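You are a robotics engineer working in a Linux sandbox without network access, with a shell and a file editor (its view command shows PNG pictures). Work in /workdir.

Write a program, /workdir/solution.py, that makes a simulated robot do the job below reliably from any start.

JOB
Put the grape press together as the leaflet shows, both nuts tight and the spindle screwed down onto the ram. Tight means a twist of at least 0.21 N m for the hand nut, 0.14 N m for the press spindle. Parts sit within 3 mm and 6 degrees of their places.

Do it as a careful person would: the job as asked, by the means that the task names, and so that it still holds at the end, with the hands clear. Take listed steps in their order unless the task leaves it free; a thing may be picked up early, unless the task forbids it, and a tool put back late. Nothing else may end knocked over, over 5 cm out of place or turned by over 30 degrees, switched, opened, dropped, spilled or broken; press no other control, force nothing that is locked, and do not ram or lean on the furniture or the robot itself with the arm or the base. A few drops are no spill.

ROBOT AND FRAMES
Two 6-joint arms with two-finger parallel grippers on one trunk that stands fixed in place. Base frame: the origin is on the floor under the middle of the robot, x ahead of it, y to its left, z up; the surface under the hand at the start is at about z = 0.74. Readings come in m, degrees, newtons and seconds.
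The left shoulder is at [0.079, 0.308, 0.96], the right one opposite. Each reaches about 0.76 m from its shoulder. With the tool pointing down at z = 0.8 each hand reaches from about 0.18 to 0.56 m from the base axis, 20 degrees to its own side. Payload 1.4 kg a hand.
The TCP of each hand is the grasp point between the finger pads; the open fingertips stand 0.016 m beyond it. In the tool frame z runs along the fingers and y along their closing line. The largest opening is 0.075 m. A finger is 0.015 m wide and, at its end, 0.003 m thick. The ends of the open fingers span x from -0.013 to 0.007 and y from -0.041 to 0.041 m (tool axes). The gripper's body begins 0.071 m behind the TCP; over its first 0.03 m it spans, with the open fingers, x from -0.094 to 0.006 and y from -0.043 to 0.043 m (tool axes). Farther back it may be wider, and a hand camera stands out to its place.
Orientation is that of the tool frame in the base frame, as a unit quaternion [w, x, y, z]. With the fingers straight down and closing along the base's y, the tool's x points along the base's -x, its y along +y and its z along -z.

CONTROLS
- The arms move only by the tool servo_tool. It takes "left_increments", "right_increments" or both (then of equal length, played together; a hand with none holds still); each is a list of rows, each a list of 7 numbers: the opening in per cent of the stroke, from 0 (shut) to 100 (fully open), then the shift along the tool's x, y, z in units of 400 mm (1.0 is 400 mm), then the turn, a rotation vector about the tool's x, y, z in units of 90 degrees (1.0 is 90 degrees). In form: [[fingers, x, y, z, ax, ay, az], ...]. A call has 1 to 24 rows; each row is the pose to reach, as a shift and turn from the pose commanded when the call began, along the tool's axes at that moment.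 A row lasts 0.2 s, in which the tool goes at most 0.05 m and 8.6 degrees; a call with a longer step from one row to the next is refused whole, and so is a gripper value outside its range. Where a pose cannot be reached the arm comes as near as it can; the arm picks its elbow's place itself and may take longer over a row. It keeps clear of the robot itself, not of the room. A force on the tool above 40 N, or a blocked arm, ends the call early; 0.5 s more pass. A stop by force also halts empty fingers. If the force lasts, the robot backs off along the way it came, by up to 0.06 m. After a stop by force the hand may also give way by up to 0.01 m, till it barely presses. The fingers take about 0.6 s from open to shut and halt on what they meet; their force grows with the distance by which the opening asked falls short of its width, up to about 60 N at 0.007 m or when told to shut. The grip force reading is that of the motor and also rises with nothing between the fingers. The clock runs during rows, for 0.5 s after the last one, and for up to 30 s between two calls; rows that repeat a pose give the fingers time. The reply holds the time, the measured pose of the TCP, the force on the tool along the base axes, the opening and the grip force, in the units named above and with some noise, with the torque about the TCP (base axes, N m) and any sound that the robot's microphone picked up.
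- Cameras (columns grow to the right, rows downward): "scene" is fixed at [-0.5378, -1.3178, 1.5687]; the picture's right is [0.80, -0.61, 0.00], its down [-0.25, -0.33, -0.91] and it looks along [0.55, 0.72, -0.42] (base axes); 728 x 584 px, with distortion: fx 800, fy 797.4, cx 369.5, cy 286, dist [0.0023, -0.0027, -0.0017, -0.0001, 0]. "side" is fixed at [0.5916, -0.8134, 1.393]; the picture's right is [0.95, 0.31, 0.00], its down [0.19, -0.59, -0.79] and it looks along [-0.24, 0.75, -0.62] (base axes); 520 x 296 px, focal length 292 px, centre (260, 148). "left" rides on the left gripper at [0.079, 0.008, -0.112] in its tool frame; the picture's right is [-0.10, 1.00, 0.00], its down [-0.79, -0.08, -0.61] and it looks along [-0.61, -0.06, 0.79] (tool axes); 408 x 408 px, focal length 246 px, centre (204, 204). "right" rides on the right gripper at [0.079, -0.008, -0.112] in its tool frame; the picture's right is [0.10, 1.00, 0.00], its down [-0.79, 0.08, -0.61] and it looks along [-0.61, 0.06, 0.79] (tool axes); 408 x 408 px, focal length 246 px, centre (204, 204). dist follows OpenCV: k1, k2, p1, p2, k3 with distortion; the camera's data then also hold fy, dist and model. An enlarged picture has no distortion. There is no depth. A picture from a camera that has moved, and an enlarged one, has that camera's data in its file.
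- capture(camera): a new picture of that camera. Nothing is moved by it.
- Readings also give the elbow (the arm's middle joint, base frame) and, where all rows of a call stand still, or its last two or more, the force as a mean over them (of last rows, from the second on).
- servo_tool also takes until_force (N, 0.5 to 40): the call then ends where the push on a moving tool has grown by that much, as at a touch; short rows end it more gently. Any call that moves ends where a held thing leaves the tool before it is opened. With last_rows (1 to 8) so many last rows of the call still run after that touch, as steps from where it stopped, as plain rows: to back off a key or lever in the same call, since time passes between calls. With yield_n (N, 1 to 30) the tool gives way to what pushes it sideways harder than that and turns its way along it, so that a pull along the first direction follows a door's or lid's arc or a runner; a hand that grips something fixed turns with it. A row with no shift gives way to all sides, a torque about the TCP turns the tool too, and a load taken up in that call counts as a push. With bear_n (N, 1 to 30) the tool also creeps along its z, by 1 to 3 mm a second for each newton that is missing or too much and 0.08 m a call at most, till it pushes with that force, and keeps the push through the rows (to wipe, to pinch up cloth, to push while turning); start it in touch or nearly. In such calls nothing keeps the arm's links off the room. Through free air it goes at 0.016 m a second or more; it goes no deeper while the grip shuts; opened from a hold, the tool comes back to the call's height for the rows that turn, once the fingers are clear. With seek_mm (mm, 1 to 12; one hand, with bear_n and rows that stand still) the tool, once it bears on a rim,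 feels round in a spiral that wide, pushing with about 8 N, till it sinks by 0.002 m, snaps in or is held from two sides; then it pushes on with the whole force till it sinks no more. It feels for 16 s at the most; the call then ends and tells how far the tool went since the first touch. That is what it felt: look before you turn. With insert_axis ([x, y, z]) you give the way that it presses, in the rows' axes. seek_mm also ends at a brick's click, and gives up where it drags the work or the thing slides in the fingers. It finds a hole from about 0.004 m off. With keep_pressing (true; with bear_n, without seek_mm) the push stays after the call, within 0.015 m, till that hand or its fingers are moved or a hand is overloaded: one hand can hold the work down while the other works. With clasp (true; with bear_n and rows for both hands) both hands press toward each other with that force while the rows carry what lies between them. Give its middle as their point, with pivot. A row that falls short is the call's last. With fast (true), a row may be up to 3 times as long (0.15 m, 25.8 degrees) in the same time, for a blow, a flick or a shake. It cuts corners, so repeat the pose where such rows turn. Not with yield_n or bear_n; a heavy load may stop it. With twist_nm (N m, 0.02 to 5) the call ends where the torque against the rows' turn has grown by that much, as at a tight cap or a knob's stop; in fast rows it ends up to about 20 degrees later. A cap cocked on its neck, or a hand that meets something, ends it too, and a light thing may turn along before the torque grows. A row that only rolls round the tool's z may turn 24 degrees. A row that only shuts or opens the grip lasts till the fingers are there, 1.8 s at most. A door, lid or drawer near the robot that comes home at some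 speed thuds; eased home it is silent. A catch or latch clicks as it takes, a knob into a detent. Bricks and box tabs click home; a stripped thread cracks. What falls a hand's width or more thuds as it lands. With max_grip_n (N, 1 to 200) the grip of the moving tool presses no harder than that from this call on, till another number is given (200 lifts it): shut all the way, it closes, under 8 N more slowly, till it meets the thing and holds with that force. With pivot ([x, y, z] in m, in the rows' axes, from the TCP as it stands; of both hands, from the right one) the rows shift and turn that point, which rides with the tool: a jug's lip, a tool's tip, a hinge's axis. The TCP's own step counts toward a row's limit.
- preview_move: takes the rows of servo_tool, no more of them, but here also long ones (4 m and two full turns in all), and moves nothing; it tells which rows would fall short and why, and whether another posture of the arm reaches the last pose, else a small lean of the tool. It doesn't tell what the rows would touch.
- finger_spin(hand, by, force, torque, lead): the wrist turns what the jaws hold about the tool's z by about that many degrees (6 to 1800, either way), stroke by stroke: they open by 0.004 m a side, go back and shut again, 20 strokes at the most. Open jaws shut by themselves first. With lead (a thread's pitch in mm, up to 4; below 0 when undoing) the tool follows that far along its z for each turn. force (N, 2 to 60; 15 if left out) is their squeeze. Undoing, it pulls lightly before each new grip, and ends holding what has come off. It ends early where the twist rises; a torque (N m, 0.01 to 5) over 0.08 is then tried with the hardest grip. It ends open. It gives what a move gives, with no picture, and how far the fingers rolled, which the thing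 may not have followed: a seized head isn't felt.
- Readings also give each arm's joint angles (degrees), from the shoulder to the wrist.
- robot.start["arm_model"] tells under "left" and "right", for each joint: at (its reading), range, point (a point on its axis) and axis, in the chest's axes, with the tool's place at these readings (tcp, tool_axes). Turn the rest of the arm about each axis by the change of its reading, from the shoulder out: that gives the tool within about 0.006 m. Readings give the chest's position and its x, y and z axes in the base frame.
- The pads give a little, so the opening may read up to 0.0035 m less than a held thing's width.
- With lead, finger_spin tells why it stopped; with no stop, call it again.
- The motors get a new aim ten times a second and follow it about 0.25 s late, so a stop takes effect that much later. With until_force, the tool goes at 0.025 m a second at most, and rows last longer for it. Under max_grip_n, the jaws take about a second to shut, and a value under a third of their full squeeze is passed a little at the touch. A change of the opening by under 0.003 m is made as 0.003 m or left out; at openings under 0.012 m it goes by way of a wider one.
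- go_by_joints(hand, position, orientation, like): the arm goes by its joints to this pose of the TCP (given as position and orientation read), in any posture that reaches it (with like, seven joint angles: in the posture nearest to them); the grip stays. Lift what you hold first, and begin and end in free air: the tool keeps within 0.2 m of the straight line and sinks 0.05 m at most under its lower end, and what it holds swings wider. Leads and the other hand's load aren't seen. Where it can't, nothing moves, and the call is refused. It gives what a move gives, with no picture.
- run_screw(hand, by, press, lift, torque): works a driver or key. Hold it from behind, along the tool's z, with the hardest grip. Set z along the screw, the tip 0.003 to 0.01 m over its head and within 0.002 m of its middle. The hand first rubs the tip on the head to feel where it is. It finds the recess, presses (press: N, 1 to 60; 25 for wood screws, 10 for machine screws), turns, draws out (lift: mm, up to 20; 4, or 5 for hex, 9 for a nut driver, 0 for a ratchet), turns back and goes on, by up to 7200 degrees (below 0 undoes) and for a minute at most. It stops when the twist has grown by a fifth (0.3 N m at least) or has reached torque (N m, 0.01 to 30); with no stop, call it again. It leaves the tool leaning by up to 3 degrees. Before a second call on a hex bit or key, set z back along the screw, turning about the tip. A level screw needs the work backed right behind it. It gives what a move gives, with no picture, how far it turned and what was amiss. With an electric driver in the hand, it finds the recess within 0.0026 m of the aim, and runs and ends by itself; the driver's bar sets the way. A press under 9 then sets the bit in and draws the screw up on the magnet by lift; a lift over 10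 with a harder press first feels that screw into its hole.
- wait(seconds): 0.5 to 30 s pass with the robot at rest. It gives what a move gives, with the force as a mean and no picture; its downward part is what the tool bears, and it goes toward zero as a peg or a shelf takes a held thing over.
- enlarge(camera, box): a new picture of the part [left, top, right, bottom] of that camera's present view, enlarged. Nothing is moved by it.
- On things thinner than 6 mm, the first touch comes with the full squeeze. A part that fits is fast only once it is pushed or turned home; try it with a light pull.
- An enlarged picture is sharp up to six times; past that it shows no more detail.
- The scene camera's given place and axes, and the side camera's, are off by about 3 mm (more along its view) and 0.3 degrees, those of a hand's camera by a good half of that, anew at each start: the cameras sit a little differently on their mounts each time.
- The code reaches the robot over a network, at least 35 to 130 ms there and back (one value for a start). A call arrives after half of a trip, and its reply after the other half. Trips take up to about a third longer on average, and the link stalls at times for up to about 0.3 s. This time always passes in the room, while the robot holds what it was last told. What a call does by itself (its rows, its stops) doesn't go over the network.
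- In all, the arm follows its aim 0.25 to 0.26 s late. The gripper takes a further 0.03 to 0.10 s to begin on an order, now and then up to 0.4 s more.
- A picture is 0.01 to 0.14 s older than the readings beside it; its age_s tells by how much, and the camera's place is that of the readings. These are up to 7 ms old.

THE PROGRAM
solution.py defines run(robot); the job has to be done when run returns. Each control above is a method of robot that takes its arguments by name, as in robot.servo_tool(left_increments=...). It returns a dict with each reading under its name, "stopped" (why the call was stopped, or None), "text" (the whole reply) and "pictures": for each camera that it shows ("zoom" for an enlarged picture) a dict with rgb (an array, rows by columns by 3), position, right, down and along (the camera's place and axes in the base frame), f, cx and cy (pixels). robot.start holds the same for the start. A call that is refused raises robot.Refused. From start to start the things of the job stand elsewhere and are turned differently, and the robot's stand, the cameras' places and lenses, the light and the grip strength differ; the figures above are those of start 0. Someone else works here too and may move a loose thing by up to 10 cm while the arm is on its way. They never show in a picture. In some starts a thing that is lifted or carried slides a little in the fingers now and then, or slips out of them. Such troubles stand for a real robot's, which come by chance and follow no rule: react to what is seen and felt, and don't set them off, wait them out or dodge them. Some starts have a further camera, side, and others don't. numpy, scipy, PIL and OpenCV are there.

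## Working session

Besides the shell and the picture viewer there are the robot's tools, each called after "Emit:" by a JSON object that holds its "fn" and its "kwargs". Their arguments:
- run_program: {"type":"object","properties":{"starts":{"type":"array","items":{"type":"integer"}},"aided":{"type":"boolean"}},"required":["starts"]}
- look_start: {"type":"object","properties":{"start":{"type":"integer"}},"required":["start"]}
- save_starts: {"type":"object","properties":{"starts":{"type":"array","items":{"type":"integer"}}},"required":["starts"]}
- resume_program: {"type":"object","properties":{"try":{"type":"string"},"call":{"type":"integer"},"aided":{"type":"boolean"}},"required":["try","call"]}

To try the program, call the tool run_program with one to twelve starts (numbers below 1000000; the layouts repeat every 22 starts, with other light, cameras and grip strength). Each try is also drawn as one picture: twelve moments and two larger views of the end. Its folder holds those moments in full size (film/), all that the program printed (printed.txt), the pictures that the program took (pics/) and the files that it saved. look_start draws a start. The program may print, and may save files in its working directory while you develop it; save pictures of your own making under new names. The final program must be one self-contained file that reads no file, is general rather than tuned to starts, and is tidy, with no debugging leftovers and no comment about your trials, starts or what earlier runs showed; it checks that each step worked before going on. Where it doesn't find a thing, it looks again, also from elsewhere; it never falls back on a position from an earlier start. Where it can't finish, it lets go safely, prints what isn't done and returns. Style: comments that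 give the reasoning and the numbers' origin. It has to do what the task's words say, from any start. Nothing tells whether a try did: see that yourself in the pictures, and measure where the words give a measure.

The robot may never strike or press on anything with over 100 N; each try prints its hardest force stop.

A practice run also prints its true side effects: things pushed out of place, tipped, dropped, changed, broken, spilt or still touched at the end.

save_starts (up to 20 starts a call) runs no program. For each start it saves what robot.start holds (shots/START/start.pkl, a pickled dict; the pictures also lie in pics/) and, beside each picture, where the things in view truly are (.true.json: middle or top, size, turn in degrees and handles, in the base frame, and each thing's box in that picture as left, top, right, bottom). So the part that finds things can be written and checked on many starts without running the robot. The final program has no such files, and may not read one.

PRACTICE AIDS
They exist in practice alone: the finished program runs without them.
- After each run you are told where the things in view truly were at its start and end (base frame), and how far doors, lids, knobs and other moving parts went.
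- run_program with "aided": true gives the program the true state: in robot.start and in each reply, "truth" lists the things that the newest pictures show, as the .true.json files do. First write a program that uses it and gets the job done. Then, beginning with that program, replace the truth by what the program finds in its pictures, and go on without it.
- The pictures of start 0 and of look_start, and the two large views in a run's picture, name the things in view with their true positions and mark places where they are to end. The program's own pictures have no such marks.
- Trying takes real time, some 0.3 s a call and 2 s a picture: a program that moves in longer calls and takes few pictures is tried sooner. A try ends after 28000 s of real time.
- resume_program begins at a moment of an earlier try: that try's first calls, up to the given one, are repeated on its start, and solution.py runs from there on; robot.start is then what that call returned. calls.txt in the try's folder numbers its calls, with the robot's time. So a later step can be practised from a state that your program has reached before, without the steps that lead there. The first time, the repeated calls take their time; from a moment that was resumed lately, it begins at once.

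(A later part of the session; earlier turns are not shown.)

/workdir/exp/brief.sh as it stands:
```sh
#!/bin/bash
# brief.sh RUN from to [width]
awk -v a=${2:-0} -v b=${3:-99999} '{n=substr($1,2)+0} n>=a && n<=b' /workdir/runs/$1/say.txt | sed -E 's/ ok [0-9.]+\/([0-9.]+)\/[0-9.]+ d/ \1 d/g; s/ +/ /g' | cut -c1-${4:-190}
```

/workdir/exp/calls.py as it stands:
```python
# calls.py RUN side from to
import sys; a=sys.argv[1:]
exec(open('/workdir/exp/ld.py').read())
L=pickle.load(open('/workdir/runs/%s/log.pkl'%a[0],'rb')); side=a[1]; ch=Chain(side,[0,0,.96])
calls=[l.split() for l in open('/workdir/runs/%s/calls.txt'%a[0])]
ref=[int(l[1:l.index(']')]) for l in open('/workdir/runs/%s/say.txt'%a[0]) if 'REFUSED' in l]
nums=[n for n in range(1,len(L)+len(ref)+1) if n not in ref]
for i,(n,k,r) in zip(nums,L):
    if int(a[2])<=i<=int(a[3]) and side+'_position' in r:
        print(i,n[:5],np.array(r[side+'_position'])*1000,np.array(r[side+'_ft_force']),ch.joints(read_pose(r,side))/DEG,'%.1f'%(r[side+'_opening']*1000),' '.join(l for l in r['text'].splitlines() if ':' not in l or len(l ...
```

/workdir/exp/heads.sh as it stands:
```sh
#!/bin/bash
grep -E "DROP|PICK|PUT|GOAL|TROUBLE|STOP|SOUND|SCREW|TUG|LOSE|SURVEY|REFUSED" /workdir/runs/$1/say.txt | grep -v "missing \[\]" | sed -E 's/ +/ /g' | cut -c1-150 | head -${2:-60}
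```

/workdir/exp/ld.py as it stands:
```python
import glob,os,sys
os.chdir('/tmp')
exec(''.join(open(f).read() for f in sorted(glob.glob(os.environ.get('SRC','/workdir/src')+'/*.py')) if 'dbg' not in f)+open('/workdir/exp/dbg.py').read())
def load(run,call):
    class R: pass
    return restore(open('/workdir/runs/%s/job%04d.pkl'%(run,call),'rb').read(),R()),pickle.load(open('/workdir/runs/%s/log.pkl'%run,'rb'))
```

Emit:
{"fn": "run_program", "kwargs": {"starts": [2,5,6,16], "aided": true}}

```text
start 2: the program ran to its end; ended at 2003 s after 1392 calls; force stops 0; side effects: none; picture: runs/035_start2/film.png
truly, at the start (base frame, m): press pan middle [0.551, 0.171, 0.825], turned 174.0 degrees; strainer dish middle [0.402, 0.399, 0.748], turned 86.0 degrees; basket half middle [0.608, 0.452, 0.782], turned -78.0 degrees; basket half middle [0.661, 0.584, 0.782], turned 94.0 degrees; brass staple middle [0.702, -0.055, 0.759], turned -62.0 degrees; spacer tube middle [0.372, 0.582, 0.812], turned -111.0 degrees; brass staple middle [0.596, -0.228, 0.746], turned 170.0 degrees; spacer tube middle [0.437, 0.557, 0.812], turned -111.0 degrees; press ram middle [0.444, -0.02, 0.79], turned -171.0 degrees; crossbar middle [0.327, 0.0, 0.751], turned -100.0 degrees; hand nut middle [0.673, -0.044, 0.749], turned 150.0 degrees; hand nut middle [0.371, -0.207, 0.749], turned 53.0 degrees; press spindle middle [0.451, -0.245, 0.757], turned -140.0 degrees; spacer holder middle [0.404, 0.569, 0.765], turned -111.0 degrees; press parts holder middle [0.576, -0.089, 0.76], turned -82.0 degrees
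truly, at the end (base frame, m): press pan middle [0.551, 0.17, 0.825], turned 174.0 degrees; strainer dish middle [0.55, 0.156, 0.761], turned 51.0 degrees; basket half middle [0.516, 0.161, 0.795], turned 173.0 degrees; basket half middle [0.581, 0.155, 0.795], turned -6.0 degrees; brass staple middle [0.557, 0.234, 0.828], turned -3.0 degrees; spacer tube middle [0.65, 0.147, 0.809], turned -177.0 degrees; brass staple middle [0.539, 0.083, 0.828], turned -2.0 degrees; spacer tube middle [0.45, 0.166, 0.809], turned -163.0 degrees; press ram middle [0.55, 0.157, 0.806], turned -153.0 degrees; crossbar middle [0.549, 0.158, 0.877], turned -6.0 degrees; hand nut middle [0.45, 0.166, 0.897], turned 173.0 degrees; hand nut middle [0.649, 0.147, 0.897], turned 72.0 degrees; press spindle middle [0.549, 0.158, 0.897], turned -8.0 degrees; spacer holder middle [0.404, 0.569, 0.765], turned -111.0 degrees
T70 the right arm was stopped: stopped in row 1 (right hand): the arm was blocked; the commanded pose is now the measured one
T96 the right arm was stopped: stopped in row 1 (right hand): the arm was blocked; the commanded pose is now the measured one
The press is put together, with the nuts and the spindle tight.
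calls 1392 real 2238 cpu 237 sim 2003

start 5: the program ran to its end; ended at 2073 s after 1356 calls; force stops 0; side effects: none; picture: runs/035_start5/film.png
truly, at the start (base frame, m): press pan middle [0.566, 0.147, 0.825], turned -91.0 degrees; strainer dish middle [0.498, 0.401, 0.748], turned -25.0 degrees; basket half middle [0.737, 0.273, 0.782], turned -1.0 degrees; basket half middle [0.618, 0.572, 0.782], turned -96.0 degrees; brass staple middle [0.402, -0.298, 0.759], turned 42.0 degrees; spacer tube middle [0.37, 0.558, 0.812], turned -89.0 degrees; brass staple middle [0.57, -0.302, 0.759], turned -80.0 degrees; spacer tube middle [0.44, 0.559, 0.812], turned -89.0 degrees; press ram middle [0.494, -0.094, 0.79], turned -48.0 degrees; crossbar middle [0.371, -0.046, 0.751], turned 89.0 degrees; hand nut middle [0.528, -0.203, 0.749], turned 28.0 degrees; hand nut middle [0.667, -0.299, 0.749], turned -72.0 degrees; press spindle middle [0.516, -0.399, 0.757], turned 33.0 degrees; spacer holder middle [0.405, 0.559, 0.765], turned -89.0 degrees; press parts holder middle [0.645, -0.12, 0.76], turned -90.0 degrees
truly, at the end (base frame, m): press pan middle [0.544, 0.163, 0.825], turned -81.0 degrees; strainer dish middle [0.558, 0.165, 0.761], turned -114.0 degrees; basket half middle [0.555, 0.197, 0.795], turned 99.0 degrees; basket half middle [0.563, 0.134, 0.795], turned -81.0 degrees; brass staple middle [0.635, 0.177, 0.828], turned 95.0 degrees; spacer tube middle [0.574, 0.066, 0.809], turned -155.0 degrees; brass staple middle [0.482, 0.154, 0.828], turned -85.0 degrees; spacer tube middle [0.542, 0.263, 0.809], turned -124.0 degrees; press ram middle [0.559, 0.164, 0.806], turned -29.0 degrees; crossbar middle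 [0.558, 0.165, 0.877], turned 99.0 degrees; hand nut middle [0.542, 0.264, 0.897], turned 34.0 degrees; hand nut middle [0.574, 0.066, 0.897], turned -71.0 degrees; press spindle middle [0.558, 0.165, 0.897], turned -36.0 degrees; spacer holder middle [0.405, 0.559, 0.765], turned -89.0 degrees
Not done: strainer dish; it has left its place since it was put in.
calls 1356 real 2363 cpu 274 sim 2073

start 6: the program did not end by itself; ended at 1036 s after 779 calls; force stops 0; side effects: bp spacer0 is still touched; picture: runs/035_start6/film.png
truly, at the start (base frame, m): press pan middle [0.479, 0.235, 0.825], turned -86.0 degrees; strainer dish middle [0.307, 0.454, 0.748], turned 169.0 degrees; basket half middle [0.566, 0.623, 0.782], turned 127.0 degrees; basket half middle [0.547, 0.455, 0.782], turned 85.0 degrees; brass staple middle [0.373, -0.256, 0.759], turned -19.0 degrees; spacer tube middle [0.289, 0.565, 0.812], turned -88.0 degrees; brass staple middle [0.498, -0.237, 0.759], turned -116.0 degrees; spacer tube middle [0.359, 0.568, 0.812], turned -88.0 degrees; press ram middle [0.382, -0.017, 0.79], turned 81.0 degrees; crossbar middle [0.269, -0.09, 0.751], turned -86.0 degrees; hand nut middle [0.435, -0.155, 0.749], turned -55.0 degrees; hand nut middle [0.495, 0.023, 0.749], turned 30.0 degrees; press spindle middle [0.575, -0.209, 0.781], turned -126.0 degrees; spacer holder middle [0.324, 0.567, 0.765], turned -88.0 degrees
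truly, at the end (base frame, m): press pan middle [0.479, 0.235, 0.825], turned -86.0 degrees; strainer dish middle [0.493, 0.236, 0.761], turned -61.0 degrees; basket half middle [0.491, 0.268, 0.795], turned 95.0 degrees; basket half middle [0.497, 0.204, 0.795], turned -85.0 degrees; brass staple middle [0.57, 0.243, 0.828], turned -83.0 degrees; spacer tube middle [0.501, 0.137, 0.809], turned -129.0 degrees; brass staple middle [0.418, 0.228, 0.828], turned -85.0 degrees; spacer tube middle [0.359, 0.568, 0.812], turned -88.0 degrees; press ram middle [0.492, 0.236, 0.806], turned 104.0 degrees; crossbar middle [0.269, -0.09, 0.751], turned -86.0 degrees; hand nut middle [0.435, -0.155, 0.749], turned -55.0 degrees; hand nut middle [0.495, 0.023, 0.749], turned 30.0 degrees; press spindle middle [0.575, -0.209, 0.781], turned -126.0 degrees; press parts holder middle [0.538, -0.12, 0.76], turned -91.0 degrees; press leaflet middle [0.805, 0.219, 0.873], turned -88.0 degrees
T72 the left arm was stopped: stopped in row 13 (left hand): the held thing left the tool; the commanded pose is now the measured one
T344 the left arm was stopped: stopped in row 5 (left hand): the held thing left the tool; the commanded pose is now the measured one

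start 16: the program ran to its end; ended at 2140 s after 1294 calls; force stops 0; side effects: none; picture: runs/035_start16/film.png
truly, at the start (base frame, m): press pan middle [0.473, 0.052, 0.825], turned -11.0 degrees; strainer dish middle [0.273, 0.288, 0.748], turned -103.0 degrees; basket half middle [0.474, 0.242, 0.782], turned 81.0 degrees; basket half middle [0.458, 0.448, 0.782], turned -146.0 degrees; brass staple middle [0.345, -0.439, 0.759], turned 25.0 degrees; spacer tube middle [0.237, 0.438, 0.812], turned -101.0 degrees; brass staple middle [0.225, -0.326, 0.759], turned 14.0 degrees; spacer tube middle [0.305, 0.424, 0.812], turned -101.0 degrees; press ram middle [0.374, -0.164, 0.79], turned 100.0 degrees; crossbar middle [0.219, -0.117, 0.751], turned 100.0 degrees; hand nut middle [0.615, -0.132, 0.749], turned 146.0 degrees; hand nut middle [0.401, -0.347, 0.749], turned -108.0 degrees; press spindle middle [0.322, -0.336, 0.757], turned 42.0 degrees; spacer holder middle [0.271, 0.431, 0.765], turned -101.0 degrees; press parts holder middle [0.495, -0.22, 0.76], turned -90.0 degrees
truly, at the end (base frame, m): press pan middle [0.473, 0.052, 0.825], turned -11.0 degrees; strainer dish middle [0.474, 0.065, 0.761], turned -24.0 degrees; basket half middle [0.505, 0.059, 0.795], turned -11.0 degrees; basket half middle [0.441, 0.071, 0.795], turned 169.0 degrees; brass staple middle [0.459, -0.01, 0.828], turned 171.0 degrees; spacer tube middle [0.573, 0.047, 0.809], turned -114.0 degrees; brass staple middle [0.488, 0.141, 0.828], turned -9.0 degrees; spacer tube middle [0.377, 0.086, 0.809], turned -158.0 degrees; press ram middle [0.476, 0.065, 0.806], turned 118.0 degrees; crossbar middle [0.476, 0.066, 0.877], turned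 -11.0 degrees; hand nut middle [0.377, 0.086, 0.897], turned 120.0 degrees; hand nut middle [0.573, 0.046, 0.897], turned -105.0 degrees; press spindle middle [0.476, 0.066, 0.897], turned -11.0 degrees; spacer holder middle [0.271, 0.431, 0.765], turned -101.0 degrees
T302 the right arm doesn't reach
T325 the staple isn't seen where it should be
T1133 the right arm was stopped: stopped in row 6 (right hand): the held thing left the tool; the commanded pose is now the measured one
The press is put together, with the nuts and the spindle tight.
calls 1294 real 2576 cpu 378 sim 2140
```

```bash
cd /workdir; ls runs/035_start6 | grep -v -E "^ov|^job"; tail -5 runs/035_start6/printed.txt; tail -12 runs/035_start6/say.txt | cut -c1-200; tail -3 runs/035_start6/calls.txt | cut -c1-300; free -m; dmesg 2>/dev/null | tail -3
```

```text
calls.txt
film
film.png
pics
printed.txt
say.txt
solution.py
T72 the left arm was stopped: stopped in row 13 (left hand): the held thing left the tool; the commanded pose is now the measured one
T344 the left arm was stopped: stopped in row 5 (left hand): the held thing left the tool; the commanded pose is now the measured one
[746]    settle (-0.2 0.6 -0.8|-0.1 0.3 -0.0) 0 (-0.2 0.6 -0.8|-0.1 0.3 -0.0)
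[748]   study pan ok 0.08/0.95/0.95 d0.3, tube ok 0.80/0.92/0.96 d0.0, z:pan ok 0.07/0.97/0.95 d0.2, z:tube ok 0.80/0.91/0.96 d0.0 miss(-0.7 -0.4 169.6|-0.1 -0.2 0.0) err[ 0.7  0.5 -0.9] t0
[751]    creep [ 0. -0.  8.] 3 lag -0.4 (1.1 -0.0 -0.4|-0.1 -0.2 -0.0)
[753]   study pan ok 0.08/0.98/0.95 d0.4, tube ok 0.80/0.89/0.96 d0.0, z:pan ok 0.08/0.98/0.95 d0.3, z:tube ok 0.80/0.90/0.96 d0.0 miss(-0.3 0.9 158.1|0.4 0.1 0.0) err[ 0.6  0.4 -0.4] t1
[759]    settle (0.2 -0.1 2.9|-0.2 -0.4 0.0) 6 (-0.4 -0.1 2.1|0.1 -0.3 -0.0)
[761]   study pan ok 0.09/0.97/0.95 d0.2, tube ok 0.80/0.92/0.96 d0.0, z:pan ok 0.07/0.98/0.95 d0.2, z:tube ok 0.80/0.91/0.96 d0.0 miss(-0.7 0.4 158.4|0.3 0.2 0.0) err[ 0.  -0.5 -0.1] t0
[766]    settle (0.1 0.3 2.5|-0.0 -0.4 0.0) 5 (0.2 0.2 -0.8|0.2 0.1 0.1)
[768]   study pan ok 0.08/0.98/0.95 d0.3, tube ok 0.80/0.91/0.96 d0.0, z:pan ok 0.08/1.00/0.95 d0.1, z:tube ok 0.80/0.90/0.95 d0.0 miss(-0.9 -0.1 161.7|-0.2 0.1 -0.0) err[ 0.3 -0.6  0.2] t0
[769]    settle (0.5 0.4 -0.7|0.2 0.0 0.1) 1 (0.1 -0.1 0.3|0.1 0.1 -0.0)
[772]    creep [ 0.   0.  10.8] 3 lag 0.2 (0.6 0.4 0.2|0.0 -0.1 0.0)
[778]    creep [ 0. -0.  6.] 2 lag 0.9 (0.1 -1.2 0.9|-0.1 0.0 -0.1)
[778]    lower True (0.1 -1.2 -0.1|-0.1 0.0 -0.1)
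777 1024.2 s go_by_joints
778 1026.6 s go_by_joints
779 1036.1 s go_by_joints
               total        used        free      shared  buff/cache   available
Mem:            3984         369        3517          13         346        3615
Swap:              0           0           0
```

```bash
cd /workdir; exp/heads.sh 035_start2 14 | cut -c1-130; python3 exp/calls.py 035_start2 right 64 72 130;  python3 exp/calls.py 035_start2 right 92 98 130; grep -n "dish" runs/035_start5/say.txt | tail -5 | cut -c1-200
```

```text
[51] GOAL strainer dish
[52] TUG right [550.5 167. 740.2] 175.43401347963544 [-1. 0.1 -0. ]
[70] STOP stopped in row 1 (right hand): the arm was blocked; the commanded pose is now the measured one
[70] TROUBLE the right arm was stopped: stopped in row 1 (right hand): the arm was blocked; the commanded pose is now the measured
[74] GOAL strainer dish
[74] TUG right [547.8 159.3 740.2] 174.41987484627924 [-1. 0.1 -0. ]
[96] STOP stopped in row 1 (right hand): the arm was blocked; the commanded pose is now the measured one
[96] TROUBLE the right arm was stopped: stopped in row 1 (right hand): the arm was blocked; the commanded pose is now the measured
[100] GOAL strainer dish
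[102] PICK left strainer dish at [400.2 402.8 748.5] cost 0.0 t=179
[117] PUT left strainer dish pan [549. 159.1 752.2] t=192
[149] GOAL basket half
[149] PICK left basket half at [660.6 587.9 782.5] cost 1.1 t=219
[163] PUT left basket half pan [548.7 158.9 752.3] t=237
64 servo [442.6 184.  826.2] [ 4.9  0.1 -0.7] [ 51.4  50.4  92.5 -27.2  -1.9  -2.8] 9.7 
65 servo [441.8 185.2 826.9] [ 8.4  3.3 -1.4] [ 51.5  50.3  92.3 -27.1  -1.8  -2.7] 9.7 
66 servo [440.8 186.1 826.8] [ 9.3  1.  -2.6] [ 51.6  50.4  92.3 -27.1  -1.7  -2.6] 9.7 
67 servo [440.1 186.8 827.2] [ 9.8 -1.8 -2.5] [ 51.8  50.3  92.2 -27.   -1.5  -2.6] 9.7 
68 servo [439.2 187.8 827. ] [10.5 -3.7 -1.7] [ 51.9  50.4  92.1 -27.   -1.4  -2.6] 9.7 chest axes: [[1.0, 0.0, -0.0003], [0.0, 1.0, 0.0001], [0.0003, -0.0001, 1.0]]
69 servo [438.2 188.8 827.8] [15.3 -0.6  0. ] [ 52.1  50.3  92.  -26.6  -1.4  -2.6] 9.7 
70 servo [442.9 183.2 825.9] [ 1.  -0.6 -0.4] [ 52.   50.3  92.3 -26.8   0.7  -2.8] 9.7 stopped in row 1 (right hand): the arm was blocked; the commanded pose is now the measured one
71 go_by [443.9 182.3 825.9] [ 0.3  0.5 -0.3] [ 51.9  50.3  92.4 -26.9   0.8  -2.8] 9.7 
72 servo [443.7 182.4 825.8] [ 0.8 -0.6 -0.1] [ 51.9  50.3  92.4 -26.8   0.8  -2.8] 21.6 
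92 servo [440.3 185.4 824.2] [ 9.4  1.4 -3.4] [ 51.7  50.5  92.1 -26.5  -1.5  -2.3] 9.7 
93 servo [439.5 186.2 824.4] [11.4  1.9  0. ] [ 51.8  50.5  92.2 -26.7  -1.3  -2.3] 9.7 
94 servo [438.7 187.  824.7] [13.2 -0.2 -0.2] [ 51.9  50.5  92.2 -26.8  -1.5  -2.2] 9.7 
95 servo [438.  187.9 825.2] [14.  -2.5 -0.1] [ 52.   50.5  92.1 -26.8  -1.4  -2.2] 9.7 
96 servo [442.6 182.6 823.4] [ 0.  -0.9  0. ] [ 51.9  50.5  92.2 -26.3   0.5  -2.6] 9.7 stopped in row 1 (right hand): the arm was blocked; the commanded pose is now the measured one
97 go_by [443.4 181.5 823.1] [-0.7 -0.7  0.4] [ 51.8  50.5  92.2 -26.4   0.6  -2.4] 9.7 
98 servo [443.2 181.7 823.1] [-0.1 -0.3  0.1] [ 51.8  50.5  92.2 -26.3   0.7  -2.4] 21.6 
73:[149]   study pan ok 0.43/0.90/0.87 d0.4, dish ok 1.00/1.00/0.94 d0.0, z:pan ok 0.20/0.93/0.88 d0.2, z:dish ok 1.00/1.00/0.94 d0.0 miss(-0.6 -1.7 22.5|-0.2 0.2 -0.0) err[-0.6 -0.9 -1. ] t0
75:[155]   study pan ok 0.43/0.89/0.85 d1.0, dish ok 1.00/1.00/0.94 d0.0, z:pan ok 0.17/0.85/0.82 d0.2, z:dish ok 1.00/1.00/0.94 d0.0 miss(1.0 -0.4 10.2|0.2 -0.1 -0.0) err[-0.3 -0.4 -1.3] t1
77:[160]   study pan ok 0.42/0.87/0.87 d1.0, dish ok 1.00/1.00/0.94 d0.0, z:pan ok 0.17/0.95/0.96 d0.1, z:dish ok 1.00/1.00/0.94 d0.0 miss(0.5 -1.6 -0.2|-0.2 0.1 -0.0) err[-0.5 -0.5 -1.7] t0
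79:[166]   study pan ok 0.43/0.86/0.86 d0.5, dish ok 1.00/1.00/0.94 d0.0, z:pan ok 0.17/0.95/0.96 d0.1, z:dish ok 1.00/1.00/0.94 d0.0 miss(0.3 -0.1 0.4|0.2 0.1 -0.0) err[-0.8 -0.1 -2.1] t1
82:[172]   study pan ok 0.63/0.83/0.94 d1.0, dish ok 1.00/1.00/0.96 d1.0, z:pan ok 0.24/0.90/0.94 d0.3, z:dish ok 1.00/1.00/0.96 d0.6 miss(-0.0 -0.9 -0.2|-0.2 -0.2 -0.0) err[-0.2 -1.  -0.7] t0
```

```bash
cd /workdir; grep -E "TUG" runs/035_start5/say.txt runs/034_start5/say.txt runs/034_start19/say.txt| cut -c1-150; a=$(grep -m1 " TUG " runs/035_start5/say.txt | sed -E 's/\[([0-9]+).*/\1/'); python3 exp/calls.py 035_start5 right $((a+10)) $((a+30)) 70; exp/heads.sh 035_start16 80 | sed -n 8,32p | cut -c1-120; exp/heads.sh 035_start6 80 | cut -c1-120
```

```text
runs/035_start5/say.txt:[63] TUG left [583.  146.6 740. ] -91.37294098438194 [-0.9  0.4 -0. ]
runs/035_start5/say.txt:[92]  TUGGED [571.1 154.4 740.3] -85.59519543222166
runs/035_start5/say.txt:[92] TUG left [571.1 154.4 740.3] -85.59519543222166 [-0.6  0.8 -0. ]
runs/035_start5/say.txt:[121]  TUGGED [560.8 166.3 740.3] -80.73401080262089
runs/034_start5/say.txt:[48] TUG left [582.6 146.8 740.1] -91.52226698147113 [-0.9  0.4 -0. ]
runs/034_start5/say.txt:[75]  TUGGED [569.7 155.5 740.2] -85.05869227913294
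runs/034_start5/say.txt:[75] TUG left [569.7 155.5 740.2] -85.05869227913294 [-0.6  0.8 -0. ]
runs/034_start5/say.txt:[102]  TUGGED [558.5 168.4 740.3] -79.96865852599343
73 servo [ 150.2 -474.9 1032. ] [ 0.8 -0.5 -0.2] [-61.4 -14.8 104.6  80.    1.9   1.2] 9.9 
74 servo [ 150.2 -474.9 1031.9] [ 0.9 -0.4  0.8] [-61.4 -14.8 104.6  80.    1.9   1.2] 9.9 
75 servo [ 150.2 -474.9 1031.9] [ 1.  -1.3  2.3] [-61.4 -14.8 104.6  80.    1.9   1.2] 9.9 
76 servo [ 150.2 -474.9 1031.9] [-0.7 -0.5  0.1] [-61.4 -14.8 104.6  80.    1.9   1.2] 9.9 
77 servo [ 150.1 -474.9 1031.9] [ 0.4 -0.6 -0.2] [-61.4 -14.8 104.6  80.    1.9   1.2] 9.9 
78 servo [ 150.1 -474.9 1031.9] [ 0.3 -0.7  0.4] [-61.4 -14.8 104.6  80.    1.9   1.2] 9.9 chest axes: [[1.0, 0.0, -0.0003], [0.0, 1.0, 0.0001], [0.0003, -0.0001
79 servo [ 150.1 -474.8 1031.9] [-0.1  0.   0.6] [-61.4 -14.8 104.6  80.    1.9   1.2] 9.9 chest axes: [[1.0, 0.0, -0.0002], [0.0, 1.0, 0.0001], [0.0002, -0.0001
80 servo [ 150.1 -474.8 1031.8] [0.6 0.1 0.3] [-61.4 -14.8 104.6  80.    1.9   1.2] 9.9 chest axes: [[1.0, 0.0, -0.0003], [0.0, 1.0, 0.0001], [0.0003, -0.0001
81 servo [ 150.  -474.8 1031.8] [ 0.2 -1.   0.4] [-61.4 -14.9 104.7  80.    1.9   1.2] 9.9 chest axes: [[1.0, 0.0, -0.0003], [0.0, 1.0, 0.0001], [0.0003, -0.0001
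82 servo [ 150.  -474.8 1031.8] [ 1.1 -0.1  0.6] [-61.4 -14.9 104.7  80.    1.9   1.2] 9.9 chest axes: [[1.0, 0.0, -0.0002], [0.0, 1.0, 0.0001], [0.0002, -0.0001
83 servo [ 150.  -474.8 1031.8] [ 0.1 -1.   1.1] [-61.4 -14.9 104.7  80.    1.9   1.2] 9.9 chest axes: [[1.0, 0.0, -0.0002], [0.0, 1.0, 0.0001], [0.0002, -0.0001
84 servo [ 150.  -474.8 1031.8] [ 0.8 -0.5  0.9] [-61.4 -14.9 104.7  80.    1.9   1.2] 9.9 chest axes: [[1.0, 0.0, -0.0002], [0.0, 1.0, 0.0001], [0.0002, -0.0001
85 servo [ 150.  -474.7 1031.8] [ 0.8 -0.1  0. ] [-61.4 -14.9 104.7  80.    1.9   1.2] 9.9 chest axes: [[1.0, 0.0, -0.0002], [0.0, 1.0, 0.0001], [0.0002, -0.0001
86 servo [ 150.  -474.7 1031.8] [ 0.1 -0.1  0.9] [-61.4 -14.9 104.7  80.    1.9   1.2] 9.9 chest axes: [[1.0, 0.0, -0.0002], [0.0, 1.0, 0.0001], [0.0002, -0.0001
87 go_by [ 149.9 -474.7 1031.7] [ 0.6 -0.8  0.6] [-61.4 -14.8 104.6  80.    2.    1.2] 9.9 
88 servo [ 149.9 -474.7 1031.7] [ 0.4 -1.3  0.1] [-61.4 -14.8 104.6  80.    2.    1.2] 9.9 
89 servo [ 149.9 -474.6 1031.7] [ 0.1 -1.3  0.8] [-61.4 -14.8 104.7  80.    2.    1.3] 9.9 
92 servo [ 149.8 -474.6 1031.7] [ 0.5 -0.9 -0.3] [-61.4 -14.8 104.7  80.    2.    1.2] 9.9 
93 servo [ 149.7 -474.5 1031.6] [-0.1 -0.7 -0.1] [-61.4 -14.9 104.7  80.    1.9   1.2] 9.9 
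[170] PICK left basket half at [461.7 444.6 782.5] cost 0.3 t=322
[187] PUT left basket half pan [477.4 62.4 752.3] t=351
[236] GOAL staple
[238] PICK right staple at [ 343.4 -442.9 758.7] cost 0.4 t=405
[255] PUT right staple pan [491.4 138.8 808.2] t=421
[302] TROUBLE the right arm doesn't reach
[305] GOAL staple
[305] PUT right staple None [ 342.8 -442.8 740.2] t=470
[324] LOSE staple [ 342.7 -443.3 759. ]
[325] TROUBLE the staple isn't seen where it should be
[326] SURVEY missing ['staple']
[326] GOAL staple
[330] PICK right staple at [ 221.6 -330.2 758.7] cost 0.5 t=504
[344] PUT right staple parts holder [ 493.7 -220.3 757.8] t=528
[374] PICK right staple at [ 493.6 -221.5 776.4] cost 0.4 t=558
[390] PUT right staple pan [490.8 136.2 808.2] t=585
[449] GOAL staple
[449] PICK right staple at [ 350.6 -461.6 746.4] cost 0.8 t=635
[464] PUT right staple pan [459.1 -16. 808.2] t=661
[498] GOAL ram
[498] PICK right ram at [ 372. -168.4 789.9] cost 0.3 t=704
[515] PUT right ram pan [475.3 59.7 756.3] t=724
[560] GOAL spacer tube
[562] PICK left spacer tube at [240. 436.2 812.6] cost 0.5 t=778
[577] PUT left spacer tube pan [573.1 39. 752. ] t=797
[53] GOAL strainer dish
[53] PICK left strainer dish at [304.4 453. 748.5] cost 0.0 t=123
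[71] PUT left strainer dish pan [490. 236.6 752.1] t=152
[72] STOP stopped in row 13 (left hand): the held thing left the tool; the commanded pose is now the measured one
[72] SOUND ['heard: thud']
[72] TROUBLE the left arm was stopped: stopped in row 13 (left hand): the held thing left the tool; the commanded pose i
[74] LOSE strainer dish [359.4 345.6 885.2]
[74] SURVEY missing ['strainer dish']
[74] GOAL strainer dish
[78] PICK left strainer dish at [351. 369.1 756.1] cost 0.0 t=164
[90] PUT left strainer dish pan [489.7 235.2 752.1] t=190
[120] PICK left strainer dish at [494.8 233.8 760.8] cost 0.0 t=221
[137] PUT left strainer dish pan [490.3 234.7 752.2] t=244
[170] PICK left strainer dish at [494.9 235. 760.8] cost 0.0 t=283
[189] PUT left strainer dish pan [490.6 234.5 752.2] t=308
[228] GOAL basket half
[228] PICK left basket half at [546.1 454.9 782.3] cost 0.3 t=349
[243] PUT left basket half None [529.3 443.1 740. ] t=370
[263] PICK left basket half at [499.6 458.8 781.8] cost 0.9 t=394
[280] PUT left basket half pan [490.8 232.9 752.4] t=422
[326] GOAL basket half
[326] PICK left basket half at [564.9 622.7 782.4] cost 0.7 t=468
[343] PUT left basket half pan [491. 233.3 752.5] t=488
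[344] STOP stopped in row 5 (left hand): the held thing left the tool; the commanded pose is now the measured one
[344] TROUBLE the left arm was stopped: stopped in row 5 (left hand): the held thing left the tool; the commanded pose i
[346] LOSE basket half [568.2 591.6 872.6]
[346] SURVEY missing ['basket half']
[346] GOAL basket half
[350] PICK left basket half at [489.7 655.6 771.9] cost 2.6 t=496
[367] PUT left basket half pan [490.8 233.3 752.5] t=546
[407] GOAL staple
[408] PICK right staple at [ 369.7 -260.6 758.6] cost 0.5 t=599
[426] PUT right staple parts holder [ 534.9 -119.4 758. ] t=616
[460] PICK left staple at [ 534.9 -116.7 776.7] cost 0.5 t=660
[482] PUT left staple pan [568.3 240. 808.3] t=688
[516] GOAL staple
[518] PICK right staple at [ 494.8 -240.6 758.7] cost 0.6 t=728
[535] PUT right staple parts holder [ 534.5 -118.2 758. ] t=749
[575] PICK left staple at [ 533.7 -119.3 776.6] cost 0.5 t=795
[591] PUT left staple pan [414.5 225.6 808.3] t=818
[617] GOAL ram
[617] PICK left ram at [377.2 -20.8 790.2] cost 0.1 t=842
[636] PUT left ram pan [490.2 232.4 756.4] t=864
[672] PICK left ram at [492.6 232.9 806.3] cost 0.1 t=901
[688] PUT left ram pan [489.6 233.1 756.4] t=919
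[724] GOAL spacer tube
[724] PICK left spacer tube at [286. 564.5 813.1] cost 0.3 t=950
[740] PUT left spacer tube pan [496.7 133.7 752.3] t=970
```

```bash
cd /workdir; python3 exp/calls.py 035_start5 left 76 89 70 | cut -c1-90;  exp/brief.sh 035_start16 255 326 150; exp/brief.sh 035_start6 100 228 150 | grep -E "lower|PICK|study" | grep -A1 -E "lower"
```

```text
76 servo [581.3 249.8 802. ] [ 9.2 -2.2 -0.7] [ -3.6  39.7 117.8 -37.6   7.4   5.2] 9.6 
77 servo [580.4 250.5 801.9] [10.6 -2.5  0. ] [ -3.5  39.7 118.3 -38.2   7.3   5.2] 9.6 
78 servo [579.8 250.9 801.1] [10.8 -3.8  0.5] [ -3.3  39.8 118.3 -38.3   7.9   5.3] 9.6 ch
79 servo [577.6 252.1 801. ] [ 9.  -4.3 -0.5] [ -3.3  39.4 118.9 -38.3   7.5   5.3] 9.6 ch
80 servo [575.8 252.7 800.9] [ 9.7 -3.6 -0.6] [ -3.2  39.2 119.3 -38.3   7.7   5.3] 9.6 ch
81 servo [573.2 253.2 801.2] [12.1 -5.  -0.1] [ -3.2  38.8 120.  -38.6   7.5   5.3] 9.6 ch
82 servo [570.5 254.2 801. ] [ 8.4 -3.9  0.4] [ -3.   38.4 120.7 -39.    7.9   5.4] 9.6 ch
83 servo [568.3 254.8 801. ] [ 9.9 -4.8 -1. ] [ -3.   38.2 121.4 -39.4   7.9   5.5] 9.6 ch
84 servo [566.3 255.5 801. ] [10.9 -4.   0. ] [ -2.9  37.9 121.9 -39.7   8.    5.5] 9.6 ch
85 servo [563.2 256.3 800.9] [ 8.9 -4.6  0.4] [ -2.7  37.5 122.7 -39.9   8.2   5.5] 9.6 ch
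86 servo [559.7 257.4 801.3] [10.1 -4.6 -0.1] [ -2.6  36.9 123.5 -40.    8.3   5.6] 9.6 ch
87 go_by [560.6 255.2 801.8] [ 2.3  0.1 -0.1] [ -2.7  37.1 123.5 -40.4   8.6   5.6] 9.6 
88 servo [560.7 255.7 801.8] [ 0.2 -0.2 -0.2] [ -2.7  37.1 123.4 -40.4   8.7   5.6] 21.6 
89 servo [532.9 260.2 816. ] [ 0.6 -0.6 -0.5] [ -2.1  30.7 130.7 -41.2   9.4   5.9] 21.6 
[255] study stap 1.00 d0.3, z:stap 1.00 d0.1 tilt0
[255] held (-14.7 0.1 13.5|114.7 0.4 137.9) open 31.2 tilt 40
[255] PUT right staple pan [491.4 138.8 808.2] t=421
[259] travel 4 (0.6 -0.5 -0.7|-0.2 -0.2 0.0)
[261] study pan no 0.00/0.00/0.00 d0.0, stap 0.98 d0.2, z:stap 1.00 d0.0 miss(-0.5 13.3 50.2|0.3 0.9 0.2) err[ 0.3 0.8 -1.2] t2
[262] settle (0.2 1.3 0.5|0.1 0.1 0.0) 0 (0.2 1.3 0.5|0.1 0.1 0.0)
[264] study pan no 0.00/0.00/0.00 d0.0, stap 0.94 d0.1, z:stap 1.00 d0.0 miss(-0.2 0.9 33.0|-0.4 0.3 0.2) err[ 0.3 0.8 -0.4] t1
[267] creep [0. 0. 8.] 3 lag -1.1 (2.0 1.7 -1.1|-0.0 -0.1 0.2)
[269] study pan no 0.00/0.00/0.00 d0.0, stap 0.94 d0.0, z:stap 1.00 d0.0 miss(-0.0 -0.9 21.7|-0.1 0.1 0.4) err[ 0.5 0.8 -0.7] t2
[275] settle (-0.2 -0.8 3.3|-0.1 0.1 -0.4) 6 (-1.2 -0.8 -4.1|-0.1 0.4 -0.0)
[277] study pan no 0.01/0.00/0.00 d0.0, stap 0.96 d0.1, z:stap 1.00 d0.0 miss(-1.3 -2.3 30.7|-0.6 0.6 0.0) err[ 0.8 0.9 -0.7] t2
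[283] settle (-1.2 -1.7 -5.6|-0.5 0.7 -0.0) 6 (0.1 0.6 2.6|0.1 -0.1 -0.1)
[285] study pan no 0.00/0.00/0.00 d0.0, stap 0.95 d0.1, z:stap 1.00 d0.0 miss(0.7 0.1 22.1|-0.1 -0.0 0.1) err[ 0.6 0.9 -0.3] t3
[291] settle (0.7 0.1 2.9|-0.1 -0.0 -0.1) 6 (0.9 0.3 4.9|0.2 -0.4 0.1)
[293] study pan no 0.00/0.00/0.00 d0.0, stap 0.97 d0.1, z:stap 0.99 d0.0 miss(1.2 1.4 20.3|0.5 -0.3 -0.1) err[ 1. 1. -1.1] t3
[299] settle (1.2 0.8 4.6|0.4 -0.4 0.1) 6 (0.8 -0.4 0.6|0.1 -0.1 -0.1)
[301] creep [ 0. 0. 10.8] 2 lag 9.7 (0.1 0.5 9.7|0.3 -0.3 0.0)
[301] lower False (0.2 0.5 23.9|0.3 -0.3 0.0)
[302] TROUBLE the right arm doesn't reach
[305] SURVEY missing []
[305] GOAL staple
[305] PUT right staple None [ 342.8 -442.8 740.2] t=470
[308] travel 3 (1.4 -0.5 0.1|0.2 0.3 0.3)
[310] study stap 1.00 d0.1, z:stap 0.99 d0.0 miss(6.1 -0.6 27.0|0.4 -0.5 0.7)
[311] settle (-4.6 -0.6 -2.6|-0.1 0.3 -0.2) 0 (-4.6 -0.6 -2.6|-0.1 0.3 -0.2)
[313] study stap 1.00 d0.1, z:stap 1.00 d0.0 miss(4.6 -2.2 27.5|-0.1 -0.2 0.2)
[314] settle (-2.0 0.8 -0.6|-0.2 -0.2 0.3) 0 (-2.0 0.8 -0.6|-0.2 -0.2 0.3)
[316] study stap 1.00 d0.1, z:stap 1.00 d0.0 miss(2.0 -2.6 6.6|0.1 0.0 -0.2)
[318] settle (-3.0 1.5 -0.6|-0.1 -0.1 0.2) 2 (-1.6 0.5 -1.9|0.2 0.4 0.1)
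[320] creep [0. 0. 7.] 2 lag 1.0 (0.2 -0.4 1.0|-0.1 -0.0 -0.1)
[320] lower True (0.2 -0.4 0.0|-0.1 -0.0 -0.1)
[324] LOSE staple [ 342.7 -443.3 759. ]
[325] study stap GONE 1.00/0.36/0.70 d0.0 miss(-0.4 -0.4 0.1|-0.1 0.0 -0.2)
[325] TROUBLE the staple isn't seen where it should be
[326] SURVEY missing ['staple']
[326] GOAL staple
[114] lower True (1.2 -0.2 1.1|0.1 -0.3 0.0)
[119] study pan 0.90 d0.7, dish 1.00 d2.9, z:pan 0.94 d0.2, z:dish 1.00 d0.4 miss(3.7 -2.2 0.5|0.2 0.2 0.0) err[-0.1 -0.8 0. ] t0
--
[164] lower True (3.8 0.4 2.3|-0.1 -0.7 0.1)
[169] study pan 0.91 d0.4, dish 1.00 d1.7, z:pan 0.95 d0.1, z:dish 1.00 d0.2 miss(-0.1 4.3 0.4|-0.1 0.1 -0.0) err[-0.4 0.2 -0.1] t0
--
[222] lower True (0.5 -0.7 -0.5|-0.1 -0.3 -0.1)
[227] study pan 0.89 d0.3, dish 1.00 d1.0, z:pan 0.95 d0.1, z:dish 1.00 d0.2 miss(0.6 0.1 -0.2|-0.2 -0.3 0.0) err[-0. 0.4 -0.7] t0
```

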